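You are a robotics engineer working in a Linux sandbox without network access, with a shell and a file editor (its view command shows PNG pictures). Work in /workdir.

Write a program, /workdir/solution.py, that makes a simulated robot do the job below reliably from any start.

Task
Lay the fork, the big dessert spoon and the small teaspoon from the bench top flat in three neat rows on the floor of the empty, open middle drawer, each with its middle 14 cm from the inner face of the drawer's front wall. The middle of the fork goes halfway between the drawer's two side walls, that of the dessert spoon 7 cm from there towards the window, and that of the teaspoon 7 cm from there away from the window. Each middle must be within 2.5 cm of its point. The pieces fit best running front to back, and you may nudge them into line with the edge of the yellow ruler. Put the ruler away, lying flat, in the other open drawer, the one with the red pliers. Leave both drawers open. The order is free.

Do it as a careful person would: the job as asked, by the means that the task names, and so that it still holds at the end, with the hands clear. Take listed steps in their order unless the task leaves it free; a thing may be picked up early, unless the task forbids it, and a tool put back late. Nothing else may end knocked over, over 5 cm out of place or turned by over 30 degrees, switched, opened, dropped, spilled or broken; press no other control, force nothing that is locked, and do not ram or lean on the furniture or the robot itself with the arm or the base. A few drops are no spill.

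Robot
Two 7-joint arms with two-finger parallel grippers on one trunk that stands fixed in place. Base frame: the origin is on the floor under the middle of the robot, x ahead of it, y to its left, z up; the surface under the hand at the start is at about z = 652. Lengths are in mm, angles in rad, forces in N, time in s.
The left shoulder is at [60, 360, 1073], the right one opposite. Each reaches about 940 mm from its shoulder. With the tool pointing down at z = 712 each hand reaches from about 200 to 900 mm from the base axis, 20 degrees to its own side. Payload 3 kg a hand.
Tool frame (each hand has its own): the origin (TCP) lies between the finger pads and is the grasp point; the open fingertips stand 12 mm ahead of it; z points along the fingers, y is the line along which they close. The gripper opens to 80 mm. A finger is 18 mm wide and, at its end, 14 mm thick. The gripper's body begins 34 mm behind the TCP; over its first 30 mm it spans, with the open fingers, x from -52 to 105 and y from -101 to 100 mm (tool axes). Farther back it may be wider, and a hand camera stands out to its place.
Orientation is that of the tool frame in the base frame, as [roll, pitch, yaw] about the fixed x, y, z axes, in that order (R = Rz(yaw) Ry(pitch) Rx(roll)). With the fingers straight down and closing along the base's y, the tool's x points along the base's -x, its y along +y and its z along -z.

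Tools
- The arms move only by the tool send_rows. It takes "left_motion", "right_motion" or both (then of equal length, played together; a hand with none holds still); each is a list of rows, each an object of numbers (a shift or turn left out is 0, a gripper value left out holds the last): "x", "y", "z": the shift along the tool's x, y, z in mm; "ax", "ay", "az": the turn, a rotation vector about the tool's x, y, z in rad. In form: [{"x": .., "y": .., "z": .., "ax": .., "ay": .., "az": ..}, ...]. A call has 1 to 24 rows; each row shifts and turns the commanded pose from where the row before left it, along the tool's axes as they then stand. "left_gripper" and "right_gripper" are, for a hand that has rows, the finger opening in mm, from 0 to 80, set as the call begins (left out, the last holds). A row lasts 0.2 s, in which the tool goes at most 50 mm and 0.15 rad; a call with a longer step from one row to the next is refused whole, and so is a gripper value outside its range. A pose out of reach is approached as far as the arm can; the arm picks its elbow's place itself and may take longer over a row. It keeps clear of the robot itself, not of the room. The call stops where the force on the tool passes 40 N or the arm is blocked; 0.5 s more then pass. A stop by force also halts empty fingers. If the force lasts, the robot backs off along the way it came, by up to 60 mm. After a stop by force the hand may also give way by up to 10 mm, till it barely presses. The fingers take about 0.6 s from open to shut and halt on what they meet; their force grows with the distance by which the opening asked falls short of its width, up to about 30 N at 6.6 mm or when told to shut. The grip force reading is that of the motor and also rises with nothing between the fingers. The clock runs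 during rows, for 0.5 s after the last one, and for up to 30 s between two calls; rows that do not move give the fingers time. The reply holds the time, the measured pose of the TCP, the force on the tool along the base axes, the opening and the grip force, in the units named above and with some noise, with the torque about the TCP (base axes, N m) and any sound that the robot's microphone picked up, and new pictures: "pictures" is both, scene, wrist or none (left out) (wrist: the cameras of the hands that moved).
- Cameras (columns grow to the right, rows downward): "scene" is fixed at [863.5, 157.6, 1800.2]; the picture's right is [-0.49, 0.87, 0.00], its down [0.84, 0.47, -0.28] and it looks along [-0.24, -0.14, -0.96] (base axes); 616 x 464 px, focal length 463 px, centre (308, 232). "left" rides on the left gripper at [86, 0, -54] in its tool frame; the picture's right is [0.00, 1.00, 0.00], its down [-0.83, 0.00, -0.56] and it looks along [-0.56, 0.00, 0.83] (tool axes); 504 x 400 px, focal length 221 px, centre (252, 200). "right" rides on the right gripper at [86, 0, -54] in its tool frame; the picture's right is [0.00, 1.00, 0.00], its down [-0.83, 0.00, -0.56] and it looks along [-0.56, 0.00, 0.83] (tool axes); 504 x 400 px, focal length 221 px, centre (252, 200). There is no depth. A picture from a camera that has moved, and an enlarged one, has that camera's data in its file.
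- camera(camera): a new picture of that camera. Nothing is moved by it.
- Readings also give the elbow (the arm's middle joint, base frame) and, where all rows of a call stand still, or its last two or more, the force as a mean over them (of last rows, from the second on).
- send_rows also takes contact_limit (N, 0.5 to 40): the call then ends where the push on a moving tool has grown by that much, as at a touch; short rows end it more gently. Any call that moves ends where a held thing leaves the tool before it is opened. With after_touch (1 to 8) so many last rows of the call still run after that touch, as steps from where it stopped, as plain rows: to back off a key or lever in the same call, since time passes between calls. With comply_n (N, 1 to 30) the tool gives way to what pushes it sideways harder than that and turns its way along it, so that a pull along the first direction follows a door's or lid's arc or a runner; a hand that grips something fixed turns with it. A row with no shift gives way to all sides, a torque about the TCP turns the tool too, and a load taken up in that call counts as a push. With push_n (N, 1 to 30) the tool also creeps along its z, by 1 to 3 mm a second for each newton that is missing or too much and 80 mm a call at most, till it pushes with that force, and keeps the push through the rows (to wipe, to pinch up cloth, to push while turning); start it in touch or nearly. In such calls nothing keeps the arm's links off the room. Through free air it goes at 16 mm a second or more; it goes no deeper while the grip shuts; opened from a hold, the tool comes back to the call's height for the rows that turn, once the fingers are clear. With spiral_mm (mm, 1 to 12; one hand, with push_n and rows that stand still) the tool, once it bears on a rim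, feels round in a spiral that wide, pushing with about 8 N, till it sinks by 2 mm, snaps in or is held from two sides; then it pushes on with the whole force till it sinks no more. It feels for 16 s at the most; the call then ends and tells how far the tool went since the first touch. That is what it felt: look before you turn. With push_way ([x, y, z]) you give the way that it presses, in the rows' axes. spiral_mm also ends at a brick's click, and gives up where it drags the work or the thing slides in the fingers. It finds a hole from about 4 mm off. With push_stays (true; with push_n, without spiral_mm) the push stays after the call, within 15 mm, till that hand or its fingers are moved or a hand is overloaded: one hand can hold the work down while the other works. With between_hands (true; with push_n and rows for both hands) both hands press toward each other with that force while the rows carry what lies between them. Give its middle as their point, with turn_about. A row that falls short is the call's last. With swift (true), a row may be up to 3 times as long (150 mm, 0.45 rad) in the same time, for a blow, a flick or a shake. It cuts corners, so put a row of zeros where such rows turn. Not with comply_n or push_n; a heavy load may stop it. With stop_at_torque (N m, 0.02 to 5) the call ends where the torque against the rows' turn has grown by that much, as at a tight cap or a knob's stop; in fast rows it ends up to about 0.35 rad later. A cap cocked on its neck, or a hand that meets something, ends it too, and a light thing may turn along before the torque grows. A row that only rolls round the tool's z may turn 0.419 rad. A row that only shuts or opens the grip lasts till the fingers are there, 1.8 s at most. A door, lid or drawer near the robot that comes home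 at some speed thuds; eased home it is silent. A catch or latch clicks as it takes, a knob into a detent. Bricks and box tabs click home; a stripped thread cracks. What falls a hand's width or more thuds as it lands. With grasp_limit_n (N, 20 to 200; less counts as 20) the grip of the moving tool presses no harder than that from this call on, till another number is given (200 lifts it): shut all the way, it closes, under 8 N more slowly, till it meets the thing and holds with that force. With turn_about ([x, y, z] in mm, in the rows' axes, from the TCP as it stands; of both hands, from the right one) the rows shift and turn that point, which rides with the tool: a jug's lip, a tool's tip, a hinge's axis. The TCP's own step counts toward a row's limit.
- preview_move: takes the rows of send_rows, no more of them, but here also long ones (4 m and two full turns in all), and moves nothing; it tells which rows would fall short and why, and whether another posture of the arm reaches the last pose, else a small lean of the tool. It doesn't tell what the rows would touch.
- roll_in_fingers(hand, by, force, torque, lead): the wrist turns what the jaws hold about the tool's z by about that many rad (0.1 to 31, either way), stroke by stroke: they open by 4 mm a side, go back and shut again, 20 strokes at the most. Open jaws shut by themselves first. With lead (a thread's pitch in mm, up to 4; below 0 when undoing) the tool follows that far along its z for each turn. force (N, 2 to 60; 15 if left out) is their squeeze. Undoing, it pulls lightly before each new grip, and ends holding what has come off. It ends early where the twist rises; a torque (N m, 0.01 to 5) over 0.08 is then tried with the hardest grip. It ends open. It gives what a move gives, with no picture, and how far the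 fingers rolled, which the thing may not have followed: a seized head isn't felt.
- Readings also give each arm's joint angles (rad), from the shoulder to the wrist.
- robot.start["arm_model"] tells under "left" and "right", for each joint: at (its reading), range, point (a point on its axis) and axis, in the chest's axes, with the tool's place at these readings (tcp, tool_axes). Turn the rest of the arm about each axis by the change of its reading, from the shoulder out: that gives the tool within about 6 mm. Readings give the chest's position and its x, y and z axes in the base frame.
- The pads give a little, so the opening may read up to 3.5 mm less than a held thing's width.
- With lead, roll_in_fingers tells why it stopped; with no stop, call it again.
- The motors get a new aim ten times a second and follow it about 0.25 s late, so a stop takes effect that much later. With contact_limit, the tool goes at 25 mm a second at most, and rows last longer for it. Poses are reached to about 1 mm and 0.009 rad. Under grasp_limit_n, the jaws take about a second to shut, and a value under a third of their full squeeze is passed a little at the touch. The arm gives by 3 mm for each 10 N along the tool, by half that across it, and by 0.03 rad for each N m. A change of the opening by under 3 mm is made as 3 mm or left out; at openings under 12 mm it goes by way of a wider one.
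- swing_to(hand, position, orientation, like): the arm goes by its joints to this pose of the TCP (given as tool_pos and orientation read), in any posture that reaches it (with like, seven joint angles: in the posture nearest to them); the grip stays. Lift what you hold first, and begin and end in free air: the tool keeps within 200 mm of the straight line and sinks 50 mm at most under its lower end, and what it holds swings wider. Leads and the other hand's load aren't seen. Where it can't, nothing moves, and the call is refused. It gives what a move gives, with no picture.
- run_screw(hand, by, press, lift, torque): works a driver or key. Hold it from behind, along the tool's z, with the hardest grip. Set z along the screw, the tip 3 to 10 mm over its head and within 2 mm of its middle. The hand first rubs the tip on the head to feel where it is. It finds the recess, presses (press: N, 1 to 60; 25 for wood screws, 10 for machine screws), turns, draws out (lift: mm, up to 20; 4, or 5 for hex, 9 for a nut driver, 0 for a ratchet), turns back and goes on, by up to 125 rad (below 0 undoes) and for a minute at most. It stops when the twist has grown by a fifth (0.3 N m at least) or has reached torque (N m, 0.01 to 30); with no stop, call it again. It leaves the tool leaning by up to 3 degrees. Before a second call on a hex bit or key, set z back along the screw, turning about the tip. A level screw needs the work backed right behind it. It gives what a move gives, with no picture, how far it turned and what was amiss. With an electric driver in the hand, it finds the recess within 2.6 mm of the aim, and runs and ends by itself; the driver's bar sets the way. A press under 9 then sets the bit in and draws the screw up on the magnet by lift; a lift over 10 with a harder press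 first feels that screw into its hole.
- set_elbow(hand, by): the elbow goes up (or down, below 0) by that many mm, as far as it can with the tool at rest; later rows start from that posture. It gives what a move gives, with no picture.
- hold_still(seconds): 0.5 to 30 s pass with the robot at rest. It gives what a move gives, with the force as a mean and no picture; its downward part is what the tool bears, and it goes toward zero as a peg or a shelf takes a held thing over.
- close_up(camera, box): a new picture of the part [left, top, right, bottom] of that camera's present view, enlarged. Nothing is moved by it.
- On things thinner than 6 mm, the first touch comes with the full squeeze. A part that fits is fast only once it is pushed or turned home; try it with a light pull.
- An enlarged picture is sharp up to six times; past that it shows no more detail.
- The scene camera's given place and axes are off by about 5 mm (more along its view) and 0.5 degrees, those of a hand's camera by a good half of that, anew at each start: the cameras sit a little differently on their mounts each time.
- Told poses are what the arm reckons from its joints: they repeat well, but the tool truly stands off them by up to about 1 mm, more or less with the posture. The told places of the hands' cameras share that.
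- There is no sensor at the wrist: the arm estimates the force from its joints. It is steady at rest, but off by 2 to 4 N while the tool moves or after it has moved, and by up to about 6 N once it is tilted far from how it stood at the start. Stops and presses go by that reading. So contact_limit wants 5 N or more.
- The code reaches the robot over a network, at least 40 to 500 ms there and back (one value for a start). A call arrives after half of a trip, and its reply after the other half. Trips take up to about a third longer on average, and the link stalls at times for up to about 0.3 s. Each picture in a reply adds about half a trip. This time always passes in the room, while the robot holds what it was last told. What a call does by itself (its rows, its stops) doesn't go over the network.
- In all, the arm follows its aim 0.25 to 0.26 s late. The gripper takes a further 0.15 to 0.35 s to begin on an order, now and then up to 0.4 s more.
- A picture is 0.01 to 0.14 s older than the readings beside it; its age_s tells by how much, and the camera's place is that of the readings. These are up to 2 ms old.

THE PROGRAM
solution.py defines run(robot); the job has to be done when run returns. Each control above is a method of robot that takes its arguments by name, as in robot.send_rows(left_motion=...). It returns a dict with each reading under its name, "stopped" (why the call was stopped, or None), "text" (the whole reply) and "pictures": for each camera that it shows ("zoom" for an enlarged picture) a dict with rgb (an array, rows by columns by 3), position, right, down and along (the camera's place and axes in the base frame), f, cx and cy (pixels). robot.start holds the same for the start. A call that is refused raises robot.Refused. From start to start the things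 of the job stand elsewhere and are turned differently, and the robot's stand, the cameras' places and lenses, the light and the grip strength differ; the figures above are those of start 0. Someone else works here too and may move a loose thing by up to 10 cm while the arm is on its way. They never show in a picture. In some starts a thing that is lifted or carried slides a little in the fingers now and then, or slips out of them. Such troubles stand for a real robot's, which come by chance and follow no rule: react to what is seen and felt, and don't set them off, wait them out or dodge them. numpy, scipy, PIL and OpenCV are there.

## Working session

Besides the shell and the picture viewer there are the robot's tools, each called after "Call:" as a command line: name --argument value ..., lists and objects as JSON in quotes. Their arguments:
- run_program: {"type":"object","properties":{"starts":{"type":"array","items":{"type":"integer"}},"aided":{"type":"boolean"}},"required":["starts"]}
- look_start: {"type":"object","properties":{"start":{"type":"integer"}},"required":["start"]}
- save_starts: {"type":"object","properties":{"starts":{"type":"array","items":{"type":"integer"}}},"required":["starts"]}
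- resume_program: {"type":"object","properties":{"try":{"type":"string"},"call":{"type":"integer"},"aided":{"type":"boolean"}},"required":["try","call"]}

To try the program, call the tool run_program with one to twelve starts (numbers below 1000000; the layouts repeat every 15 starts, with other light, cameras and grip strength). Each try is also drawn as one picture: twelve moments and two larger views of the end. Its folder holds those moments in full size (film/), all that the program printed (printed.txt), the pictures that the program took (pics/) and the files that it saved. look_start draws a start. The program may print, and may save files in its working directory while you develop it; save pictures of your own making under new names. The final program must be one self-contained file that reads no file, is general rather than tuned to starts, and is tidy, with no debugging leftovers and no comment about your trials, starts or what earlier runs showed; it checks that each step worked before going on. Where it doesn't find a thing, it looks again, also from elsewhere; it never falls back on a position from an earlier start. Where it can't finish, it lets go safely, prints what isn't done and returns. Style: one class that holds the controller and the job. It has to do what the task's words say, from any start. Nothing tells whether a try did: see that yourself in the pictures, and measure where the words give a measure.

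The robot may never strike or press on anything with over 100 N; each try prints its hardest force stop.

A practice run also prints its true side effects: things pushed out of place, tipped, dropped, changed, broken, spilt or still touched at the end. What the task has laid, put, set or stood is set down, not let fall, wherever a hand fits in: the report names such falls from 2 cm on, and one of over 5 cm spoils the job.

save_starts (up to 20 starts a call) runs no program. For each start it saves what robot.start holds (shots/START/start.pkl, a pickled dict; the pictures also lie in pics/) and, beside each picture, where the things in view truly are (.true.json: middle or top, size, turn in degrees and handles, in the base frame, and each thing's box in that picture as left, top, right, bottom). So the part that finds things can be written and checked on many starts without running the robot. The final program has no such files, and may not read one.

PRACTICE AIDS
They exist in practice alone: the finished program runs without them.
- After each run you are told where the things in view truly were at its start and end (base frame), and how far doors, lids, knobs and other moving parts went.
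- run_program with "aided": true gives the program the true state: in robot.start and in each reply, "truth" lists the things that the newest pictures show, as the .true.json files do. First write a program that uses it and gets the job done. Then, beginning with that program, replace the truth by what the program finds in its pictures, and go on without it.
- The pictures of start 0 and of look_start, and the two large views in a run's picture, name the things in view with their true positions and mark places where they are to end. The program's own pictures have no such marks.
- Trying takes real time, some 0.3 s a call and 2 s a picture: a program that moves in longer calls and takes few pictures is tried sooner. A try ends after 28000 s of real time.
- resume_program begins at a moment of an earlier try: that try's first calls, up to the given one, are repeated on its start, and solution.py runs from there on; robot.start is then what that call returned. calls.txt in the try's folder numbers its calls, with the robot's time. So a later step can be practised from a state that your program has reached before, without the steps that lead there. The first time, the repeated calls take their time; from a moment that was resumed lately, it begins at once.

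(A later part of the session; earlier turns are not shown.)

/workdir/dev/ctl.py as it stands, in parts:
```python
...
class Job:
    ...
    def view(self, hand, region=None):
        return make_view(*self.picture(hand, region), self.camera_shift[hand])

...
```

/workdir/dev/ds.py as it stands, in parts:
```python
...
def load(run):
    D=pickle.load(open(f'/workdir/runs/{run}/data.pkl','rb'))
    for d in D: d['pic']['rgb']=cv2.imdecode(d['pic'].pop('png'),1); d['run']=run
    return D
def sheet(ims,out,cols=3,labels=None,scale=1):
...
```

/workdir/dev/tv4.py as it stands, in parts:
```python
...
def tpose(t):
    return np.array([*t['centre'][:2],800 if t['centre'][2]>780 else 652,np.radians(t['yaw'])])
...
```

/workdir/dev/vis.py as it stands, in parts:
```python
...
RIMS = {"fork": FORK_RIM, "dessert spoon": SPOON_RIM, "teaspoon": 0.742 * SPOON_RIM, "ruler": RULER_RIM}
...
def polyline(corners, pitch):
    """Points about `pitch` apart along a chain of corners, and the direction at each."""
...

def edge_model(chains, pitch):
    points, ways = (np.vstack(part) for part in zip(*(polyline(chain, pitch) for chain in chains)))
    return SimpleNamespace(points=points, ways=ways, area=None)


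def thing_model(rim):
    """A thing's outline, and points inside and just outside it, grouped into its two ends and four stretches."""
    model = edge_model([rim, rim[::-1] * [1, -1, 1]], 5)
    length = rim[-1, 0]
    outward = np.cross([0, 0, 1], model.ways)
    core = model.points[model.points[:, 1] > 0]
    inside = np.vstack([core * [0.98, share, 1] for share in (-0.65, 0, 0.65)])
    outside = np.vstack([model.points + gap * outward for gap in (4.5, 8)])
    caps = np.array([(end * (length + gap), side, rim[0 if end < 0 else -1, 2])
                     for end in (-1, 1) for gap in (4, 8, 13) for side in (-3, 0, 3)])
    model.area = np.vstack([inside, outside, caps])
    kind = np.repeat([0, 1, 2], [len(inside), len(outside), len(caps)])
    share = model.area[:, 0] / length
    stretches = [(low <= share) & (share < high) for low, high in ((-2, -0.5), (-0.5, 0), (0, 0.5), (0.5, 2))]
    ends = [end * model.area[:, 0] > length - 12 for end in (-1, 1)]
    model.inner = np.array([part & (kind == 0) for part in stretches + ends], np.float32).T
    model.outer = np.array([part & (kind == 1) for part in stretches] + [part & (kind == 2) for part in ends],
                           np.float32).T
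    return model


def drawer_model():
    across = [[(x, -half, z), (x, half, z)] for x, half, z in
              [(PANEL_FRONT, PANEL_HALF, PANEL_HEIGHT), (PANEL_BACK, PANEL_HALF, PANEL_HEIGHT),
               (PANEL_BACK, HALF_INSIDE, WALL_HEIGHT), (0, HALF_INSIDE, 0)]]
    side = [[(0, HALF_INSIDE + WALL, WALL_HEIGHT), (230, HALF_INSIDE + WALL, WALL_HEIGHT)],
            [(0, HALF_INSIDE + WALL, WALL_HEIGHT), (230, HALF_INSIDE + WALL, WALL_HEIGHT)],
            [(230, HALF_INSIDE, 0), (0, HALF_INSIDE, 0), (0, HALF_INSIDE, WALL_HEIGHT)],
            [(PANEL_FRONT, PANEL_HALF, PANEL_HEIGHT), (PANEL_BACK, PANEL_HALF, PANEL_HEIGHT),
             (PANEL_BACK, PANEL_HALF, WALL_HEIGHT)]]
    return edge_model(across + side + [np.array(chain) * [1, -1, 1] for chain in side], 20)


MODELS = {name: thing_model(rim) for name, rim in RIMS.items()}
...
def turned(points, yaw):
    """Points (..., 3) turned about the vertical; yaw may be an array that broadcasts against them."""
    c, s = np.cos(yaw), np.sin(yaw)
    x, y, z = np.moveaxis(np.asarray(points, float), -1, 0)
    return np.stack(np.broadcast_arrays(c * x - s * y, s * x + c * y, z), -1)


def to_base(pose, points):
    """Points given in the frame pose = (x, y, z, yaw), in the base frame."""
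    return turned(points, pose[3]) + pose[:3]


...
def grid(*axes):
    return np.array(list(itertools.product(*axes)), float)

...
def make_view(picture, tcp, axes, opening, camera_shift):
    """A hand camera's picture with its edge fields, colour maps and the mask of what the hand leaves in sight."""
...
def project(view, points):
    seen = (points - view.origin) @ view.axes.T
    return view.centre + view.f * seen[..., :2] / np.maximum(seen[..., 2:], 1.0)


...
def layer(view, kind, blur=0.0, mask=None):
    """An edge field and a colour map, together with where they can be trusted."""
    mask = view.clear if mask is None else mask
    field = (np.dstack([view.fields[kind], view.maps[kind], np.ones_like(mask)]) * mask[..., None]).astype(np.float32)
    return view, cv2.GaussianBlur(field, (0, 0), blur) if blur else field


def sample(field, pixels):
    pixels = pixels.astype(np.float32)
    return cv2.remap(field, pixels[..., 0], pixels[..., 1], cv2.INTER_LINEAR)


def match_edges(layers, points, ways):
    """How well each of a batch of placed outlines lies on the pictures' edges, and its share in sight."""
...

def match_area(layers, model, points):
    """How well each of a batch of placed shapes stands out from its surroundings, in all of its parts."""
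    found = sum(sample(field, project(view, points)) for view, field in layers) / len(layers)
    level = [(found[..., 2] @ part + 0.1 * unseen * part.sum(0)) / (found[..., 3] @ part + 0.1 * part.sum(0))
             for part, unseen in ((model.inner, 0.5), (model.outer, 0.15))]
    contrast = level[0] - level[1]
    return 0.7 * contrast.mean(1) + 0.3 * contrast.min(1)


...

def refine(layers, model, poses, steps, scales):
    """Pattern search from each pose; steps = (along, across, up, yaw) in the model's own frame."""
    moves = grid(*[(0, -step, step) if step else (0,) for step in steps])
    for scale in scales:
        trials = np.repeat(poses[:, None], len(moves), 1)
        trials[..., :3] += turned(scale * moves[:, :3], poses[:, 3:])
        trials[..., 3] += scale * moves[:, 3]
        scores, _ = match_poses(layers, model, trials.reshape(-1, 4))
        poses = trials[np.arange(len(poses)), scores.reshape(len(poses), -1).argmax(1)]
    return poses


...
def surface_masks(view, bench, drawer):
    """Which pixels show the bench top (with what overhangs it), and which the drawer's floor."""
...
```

View /tmp/a.png

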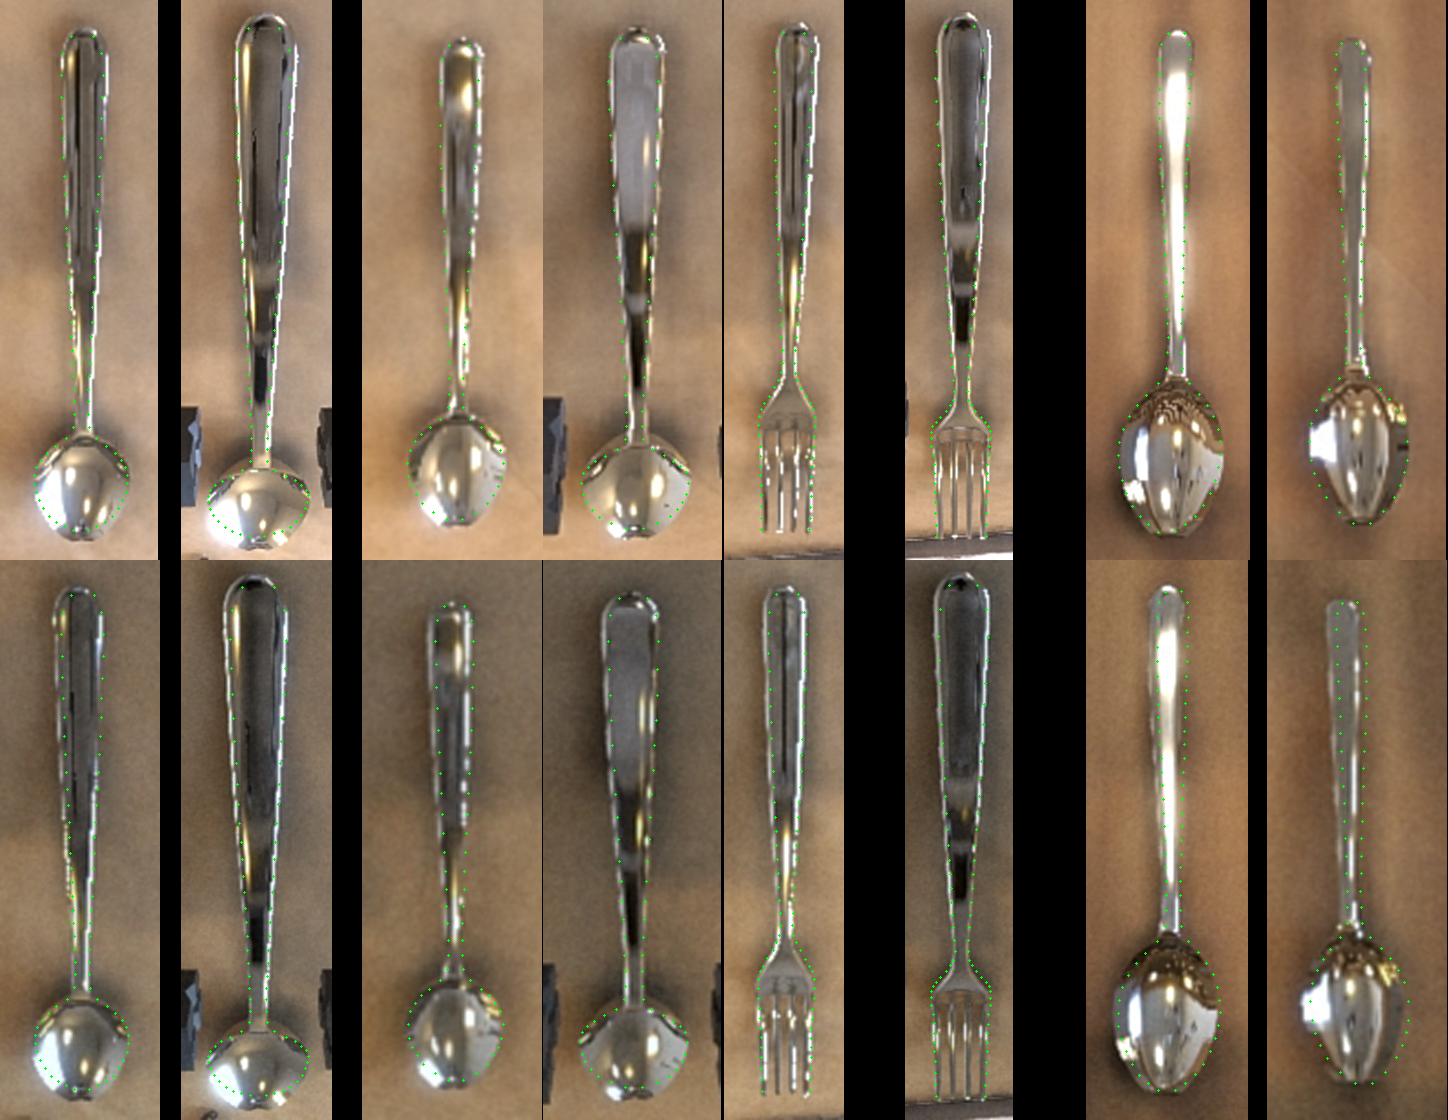

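```bash
cd /workdir && python3 - <<'E'
s=open('dev/vis.py').read()
old=s[s.index('def edge_model('):s.index('def drawer_model(')]
new='''def edge_model(chains, pitch):
    points, ways = (np.vstack(part) for part in zip(*(polyline(chain, pitch) for chain in chains)))
    return SimpleNamespace(points=points, ways=ways, probes=None)


def thing_model(rim):
    """A thing's outline, with probes (point, way, gap) inside and outside its two ends and its four stretches."""
    model = edge_model([rim, rim[::-1] * [1, -1, 1]], 5)
    length = rim[-1, 0]
    inside = [(*(point * [1, share, 1]), *way, -1.0 * (abs(share) > 0)) for share in (0, 0.8)
              for point, way in zip(model.points, model.ways) if share or point[1] > 0]
    beside = [(*point, *way, gap) for gap in (4, 7.5) for point, way in zip(model.points, model.ways)]
    beyond = [(end[0], side, end[2], 0, -np.sign(end[0]), 0, gap)
              for end in rim[[0, -1]] for gap in (2.5, 5, 10) for side in (-3, 0, 3)]
    model.probes = np.array(inside + beside + beyond)
    kind = np.repeat([0, 1, 2], [len(inside), len(beside), len(beyond)])
    along = model.probes[:, 0]
    stretches = [np.clip(along / length * 2 + 2, 0, 3).astype(int) == k for k in range(4)]
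    ends = [end * along > length - 10 for end in (-1, 1)]
    model.inner = np.float32([part & (kind == 0) for part in stretches + ends]).T
    model.outer = np.float32([part & (kind == 1) for part in stretches] + [part & (kind == 2) for part in ends]).T
    return model


'''
s=s.replace(old,new)
old=s[s.index('def match_area('):s.index('def refine(')]
new='''def match_area(view, field, model, poses):
    """How well a thing at each of the poses stands out from its surroundings, in all of its parts."""
    points = turned(model.probes[:, :3], poses[:, 3:]) + poses[:, None, :3]
    outward = np.cross(view.origin - points, turned(model.probes[:, 3:6], poses[:, 3:]))
    points += outward * (model.probes[:, 6] / np.sqrt((outward ** 2).sum(-1)))[..., None]
    found = sample(field, project(view, points))
    inner, outer = ((found[..., 2] @ part + 0.1 * unseen * part.sum(0)) / (found[..., 3] @ part + 0.1 * part.sum(0))
                    for part, unseen in ((model.inner, 0.5), (model.outer, 0.15)))
    return 0.7 * (inner - outer).mean(1) + 0.3 * (inner - outer).min(1)


def match_poses(layers, model, poses):
    results = []
    for part in np.array_split(poses, 1 + len(poses) // 500):
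        yaw = part[:, 3:]
        score, sight = match_edges(layers, turned(model.points, yaw) + part[:, None, :3], turned(model.ways, yaw))
        if model.probes is not None:
            score = 0.4 * score + 0.8 * match_area(*layers[0], model, part)
        results.append((score, sight))
    return (np.concatenate(column) for column in zip(*results))


'''
s=s.replace(old,new)
open('dev/vis.py','w').write(s)
E
sed -i 's/Pool(8)/Pool(2)/' dev/tv4.py
cat > dev/ev.sh <<'E'
export OMP_NUM_THREADS=1 OPENBLAS_NUM_THREADS=1; cd /workdir; python3 dev/tv4.py "$@" && python3 dev/tv5.py | sed 's/np.float64//g; s/np.float32//g'
E
time sh dev/ev.sh
```

```text
dessert spoon drawerview  24 score [0.82 0.86 0.92] along [-0.78  3.02] across [-0.67  2.79] yaw 0.9 ('006_start12', 25)
dessert spoon hover       26 score [0.67 0.68 0.75] along [2.33 6.12] across [0.45 2.14] yaw 2.3 ('006_start13', 9)
dessert spoon low         24 score [0.   0.   0.58] along [0.92 4.71] across [0.38 3.51] yaw 2.7 ('006_start0', 6)
dessert spoon over        12 score [0.79 0.8  0.87] along [1.69 4.39] across [1.83 3.43] yaw 0.8 ('006_start4', 4)
fork          drawerview  36 score [0.86 0.88 0.92] along [-0.64  4.23] across [-0.4  2.3] yaw 1.3 ('006_start12', 11)
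fork          hover       13 score [0.79 0.82 0.87] along [-1.4   2.94] across [-0.18  2.05] yaw 1.0 ('006_start0', 5)
fork          low         13 score [0.47 0.53 0.62] along [0.4  5.85] across [-0.38  1.51] yaw 1.2 ('006_start7', 6)
fork          over        12 score [0.   0.49 0.83] along [ 0.79 18.25] across [0.99 2.43] yaw 2.4 ('006_start2', 4)
ruler         drawerview  14 score [0.79 0.79 0.89] along [0.34 3.55] across [-0.23  2.32] yaw 0.7 ('006_start7', 32)
ruler         hover       14 score [0.   0.75 0.84] along [-2.48 17.57] across [0.02 0.78] yaw 0.7 ('006_start0', 27)
ruler         low         1 score [0.81 0.81 0.81] along [3.81 3.81] across [-0.28  0.28] yaw 0.4 ('006_start13', 32)
ruler         over        12 score [0.8  0.81 0.94] along [0.22 2.63] across [0.09 2.66] yaw 0.9 ('006_start7', 26)
teaspoon      drawerview  12 score [0.81 0.82 0.87] along [-0.81  3.44] across [0.4  1.78] yaw 1.0 ('006_start0', 25)
teaspoon      hover       24 score [0.64 0.75 0.79] along [ 1.92 12.47] across [-0.77  4.55] yaw 2.5 ('006_start0', 5)
teaspoon      low         22 score [0.69 0.74 0.82] along [ 2.36 12.08] across [-1.25  6.76] yaw 2.9 ('006_start0', 6)
teaspoon      over        12 score [0.63 0.74 0.77] along [1.62 5.13] across [-0.47  3.39] yaw 1.9 ('006_start4', 4)
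false, on nothing
((0.73), (0.99), 'teaspoon', [], '006_start14', 13, 'low', array([895.02, 254.76, 798.48,   3.1 ]))
((0.73), (0.98), 'teaspoon', [], '006_start14', 13, 'low', array([895.05, 254.47, 798.48,   3.1 ]))
((0.71), (0.6), 'teaspoon', [], '006_start6', 13, 'low', array([946.03, 266.76, 799.52,   3.26]))
((0.71), (0.61), 'teaspoon', [], '006_start6', 13, 'low', array([946.35, 266.86, 799.52,   3.26]))
((0.68), (0.45), 'teaspoon', [], '006_start13', 5, 'hover', array([ 990.12, -118.68,  797.52,    1.71]))
((0.66), (0.5), 'teaspoon', [], '006_start12', 13, 'low', array([940.2 , 318.19, 799.48,   3.24]))
((0.66), (0.52), 'teaspoon', [], '006_start12', 13, 'low', array([939.63, 318.5 , 799.48,   3.23]))
((0.66), (0.48), 'teaspoon', [], '006_start12', 13, 'low', array([941.5 , 317.72, 799.48,   3.25]))
false, on other
((0.75), (1.0), 'fork', ['dessert spoon'], '006_start4', 25, 'drawerview', array([524.18, 269.5 , 646.52,  -0.01]))
((0.75), (1.0), 'fork', ['dessert spoon'], '006_start6', 18, 'drawerview', array([527.63, 272.08, 651.52,  -0.02]))
((0.74), (1.0), 'fork', ['dessert spoon'], '006_start4', 25, 'drawerview', array([524.1 , 269.47, 646.52,  -0.01]))
((0.74), (1.0), 'fork', ['dessert spoon'], '006_start4', 25, 'drawerview', array([524.49, 269.63, 646.52,  -0.01]))
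((0.74), (1.0), 'fork', ['dessert spoon'], '006_start4', 25, 'drawerview', array([523.96, 269.42, 646.52,  -0.01]))
((0.74), (1.0), 'fork', ['dessert spoon'], '006_start6', 18, 'drawerview', array([527.14, 271.99, 651.52,  -0.02]))
false, on self
((0.8), (0.88), 'ruler', ['ruler'], '006_start13', 37, 'hover', array([ 563.08, -167.87,  649.52,    1.5 ]))
((0.8), (0.88), 'ruler', ['ruler'], '006_start13', 37, 'hover', array([ 562.58, -168.66,  649.52,    1.5 ]))
((0.8), (0.87), 'ruler', ['ruler'], '006_start13', 37, 'hover', array([ 562.89, -167.93,  649.52,    4.64]))
((0.8), (0.88), 'ruler', ['ruler'], '006_start13', 37, 'hover', array([ 562.62, -168.73,  649.52,    4.64]))
((0.77), (0.75), 'ruler', ['ruler'], '006_start2', 27, 'hover', array([ 748.38, -249.58,  800.52,    4.44]))
((0.76), (0.75), 'ruler', ['ruler'], '006_start2', 27, 'hover', array([ 748.49, -249.45,  800.52,    4.44]))
time 1.008722110748291
real	1m26.753s
user	2m24.518s
sys	0m21.277s
```

```bash
cd /workdir && cat > dev/t4.py <<'E'
import sys; sys.path.insert(0,'/workdir/dev')
from tv4 import *
np.set_printoptions(precision=2,suppress=True)
R=pickle.load(open('/tmp/R.pkl','rb'))
ims=[];cache={}
for a in sys.argv[1:]:
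    r,i,n=a.split(':'); i=int(i); n=[k for k in RIMS if k.startswith(n)][0]
    if r not in cache: cache[r]=load(r)
    d=cache[r][i]; h=d['cam']; v=make_view(d['pic'],*d['pose'][h],d['shift']); tp=tpose(d['truth'][n])
    masks=surface_masks(v,d['bench'],d['drawers'][h]); m=masks[int(tp[2]<700)]; kind='yellow' if n=='ruler' else 'steel'
    im=d['pic']['rgb'].copy(); mp=cv2.cvtColor((v.maps[kind]*m*200+40*(1-m)).astype(np.uint8),cv2.COLOR_GRAY2RGB)
    rr=[x for x in R if x['run']==r and x['i']==i and x['n']==n]
    best=max(rr[0]['C'],key=lambda c:c[0]) if rr and rr[0]['C'] else None
    for p,col in ((tp,(0,255,0)),(best[2] if best else tp,(255,0,0))):
        for q in project(v,to_base(p,MODELS[n].points)): cv2.circle(mp,(int(round(q[0])),int(round(q[1]))),0,col,-1)
    print(a,'true',[x[0].round(2) for x in match_poses([layer(v,kind,0,m)],MODELS[n],tp[None])],tp,'best',best)
    ims+=[im,mp]
sheet(ims,'/tmp/a.png',4,scale=0.9)
E
python3 dev/t4.py 006_start0:27:r 006_start13:37:r 006_start2:4:f 006_start4:4:t 006_start7:6:f 006_start14:13:t | sed 's/np.float64//g; s/np.float32//g'
```

```text
006_start0:27:r true [(0.61), (0.82)] [ 806.   -168.    800.     -1.82] best ((0.7175374806061909), (0.75), array([ 800.38, -190.86,  800.52,    4.46]))
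006_start13:37:r true [(0.85), (0.82)] [ 559.  -212.   652.     1.5] best ((0.8684599044626824), (0.8382353), array([ 559.78, -209.92,  649.52,    4.65]))
006_start2:4:f true [(0.69), (1.0)] [780.   180.   800.    -0.17] best ((0.6055030283798366), (0.975), array([1009.97,  206.75,  800.52,   -0.06]))
006_start4:4:t true [(0.62), (1.0)] [730.    93.   800.    -0.35] best ((0.6341926332043235), (1.0), array([732.53,  91.11, 794.52,  -0.33]))
006_start7:6:f true [(0.47), (1.0)] [766.   174.   800.    -0.17] best ((0.5494940710213646), (0.925), array([743.27, 177.83, 802.48,  -0.18]))
006_start14:13:t true [(0.28), (0.0)] [706.    10.   800.    -0.35] best ((0.7333404785079941), (0.9949341), array([895.02, 254.76, 798.48,   3.1 ]))
```

View /tmp/a.png

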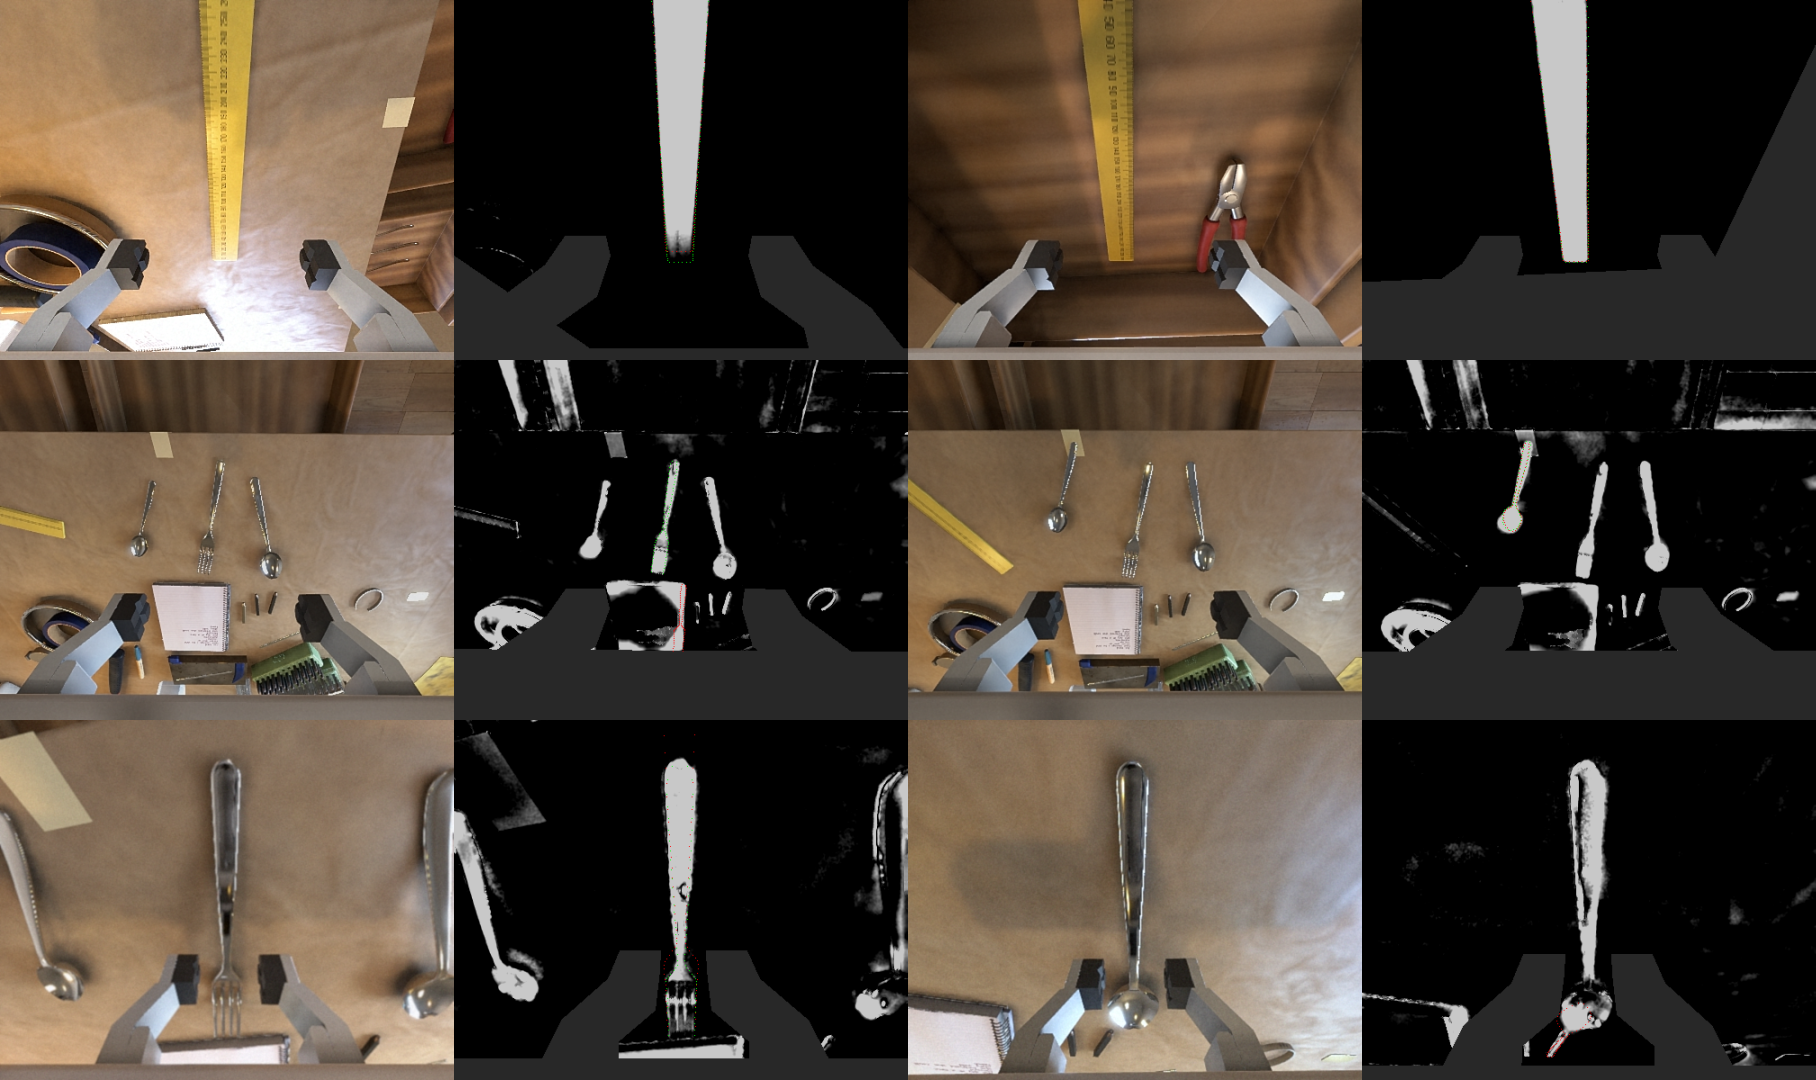

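```bash
cd /workdir && cat > dev/t5.py <<'E'
import sys; sys.path.insert(0,'/workdir/dev')
from tv4 import *
np.set_printoptions(precision=2,suppress=True,linewidth=200)
for run in sorted(glob.glob('/workdir/runs/006*/data.pkl')):
  run=run.split('/')[-2]; A=[];B=[]
  for i,d in enumerate(load(run)):
    if d['label']!='look' or d['cam']!='right': continue
    v=make_view(d['pic'],*d['pose']['right'],d['shift']); tp=tpose(d['truth']['ruler'])
    m=surface_masks(v,d['bench'],d['drawers']['right'])[int(tp[2]<700)]
    L=cv2.GaussianBlur(np.log(d['pic']['rgb'].astype(np.float32)+12),(0,0),.8); r,g,b=np.moveaxis(L,2,0)
    F=np.dstack([(g-b)-1.3*np.abs(r-g),(g-b)-1.0*(r-g),(g-b)-1.5*(r-g),m])
    for P,out in ((grid(np.arange(-150,151,5),(-12,-8,8,12),(3,)),A),(grid(np.arange(-160,161,5),(-35,-25,25,35),(0,)),B)):
        s=sample(F,project(v,to_base(tp,P))[None])[0]; out.append(s[s[:,3]>.99,:3])
  A=np.vstack(A);B=np.vstack(B)
  print(run,*[f'{np.percentile(A[:,k],[0.5,5,50])} {np.percentile(B[:,k],[5,50,99])} |' for k in (0,2)])
E
python3 dev/t5.py
```

```text
006_start0 [-0.01 -0.    0.54] [-0.12 -0.04  0.02] | [-0.01  0.    0.5 ] [-0.17 -0.08  0.  ] |
006_start1 [0.44 0.49 0.62] [-0.05  0.01  0.08] | [0.4  0.45 0.57] [-0.12 -0.03  0.03] |
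006_start10 [0.34 0.42 0.56] [-0.06  0.    0.05] | [0.3  0.39 0.52] [-0.13 -0.04  0.01] |
006_start12 [-0.01  0.13  0.59] [-0.07 -0.    0.06] | [-0.    0.1   0.55] [-0.11 -0.05  0.02] |
006_start13 [0.06 0.4  0.55] [-0.12 -0.03  0.05] | [0.03 0.36 0.5 ] [-0.19 -0.09  0.01] |
006_start14 [0.29 0.4  0.58] [-0.08 -0.03  0.02] | [0.26 0.37 0.53] [-0.15 -0.07 -0.02] |
006_start2 [-0.03 -0.03  0.6 ] [-0.06  0.01  0.05] | [0.03 0.04 0.57] [-0.11 -0.02  0.03] |
006_start4 [0.41 0.49 0.58] [-0.07  0.    0.05] | [0.36 0.44 0.54] [-0.14 -0.04  0.01] |
006_start5 [0.31 0.4  0.55] [-0.08 -0.03  0.01] | [0.27 0.36 0.51] [-0.14 -0.08 -0.04] |
006_start6 [0.29 0.37 0.5 ] [-0.1  -0.03  0.01] | [0.25 0.33 0.47] [-0.16 -0.07 -0.03] |
006_start7 [0.21 0.3  0.49] [-0.11 -0.05  0.01] | [0.18 0.26 0.45] [-0.18 -0.1  -0.03] |
006_start9 [0.26 0.42 0.55] [-0.1  -0.03  0.03] | [0.23 0.38 0.5 ] [-0.17 -0.08 -0.02] |
```

```bash
cd /workdir && cat > dev/t6.py <<'E'
import sys; sys.path.insert(0,'/workdir/dev')
from tv4 import *
ims=[]
for run in ['006_start0','006_start2','006_start12','006_start13']:
  L=[d for d in load(run) if d['label']=='look' and d['cam']=='right'][:3]
  for d in L: ims.append(d['pic']['rgb'])
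  L_=cv2.GaussianBlur(np.log(L[1]['pic']['rgb'].astype(np.float32)+12),(0,0),.8); r,g,b=np.moveaxis(L_,2,0)
  ims.append((np.clip(((g-b)-1.3*(r-g)+0.15)/0.5,0,1)*255).astype(np.uint8))
sheet(ims,'/tmp/a.png',4,scale=0.8)
E
python3 dev/t6.py
```

```text
(no output)
```

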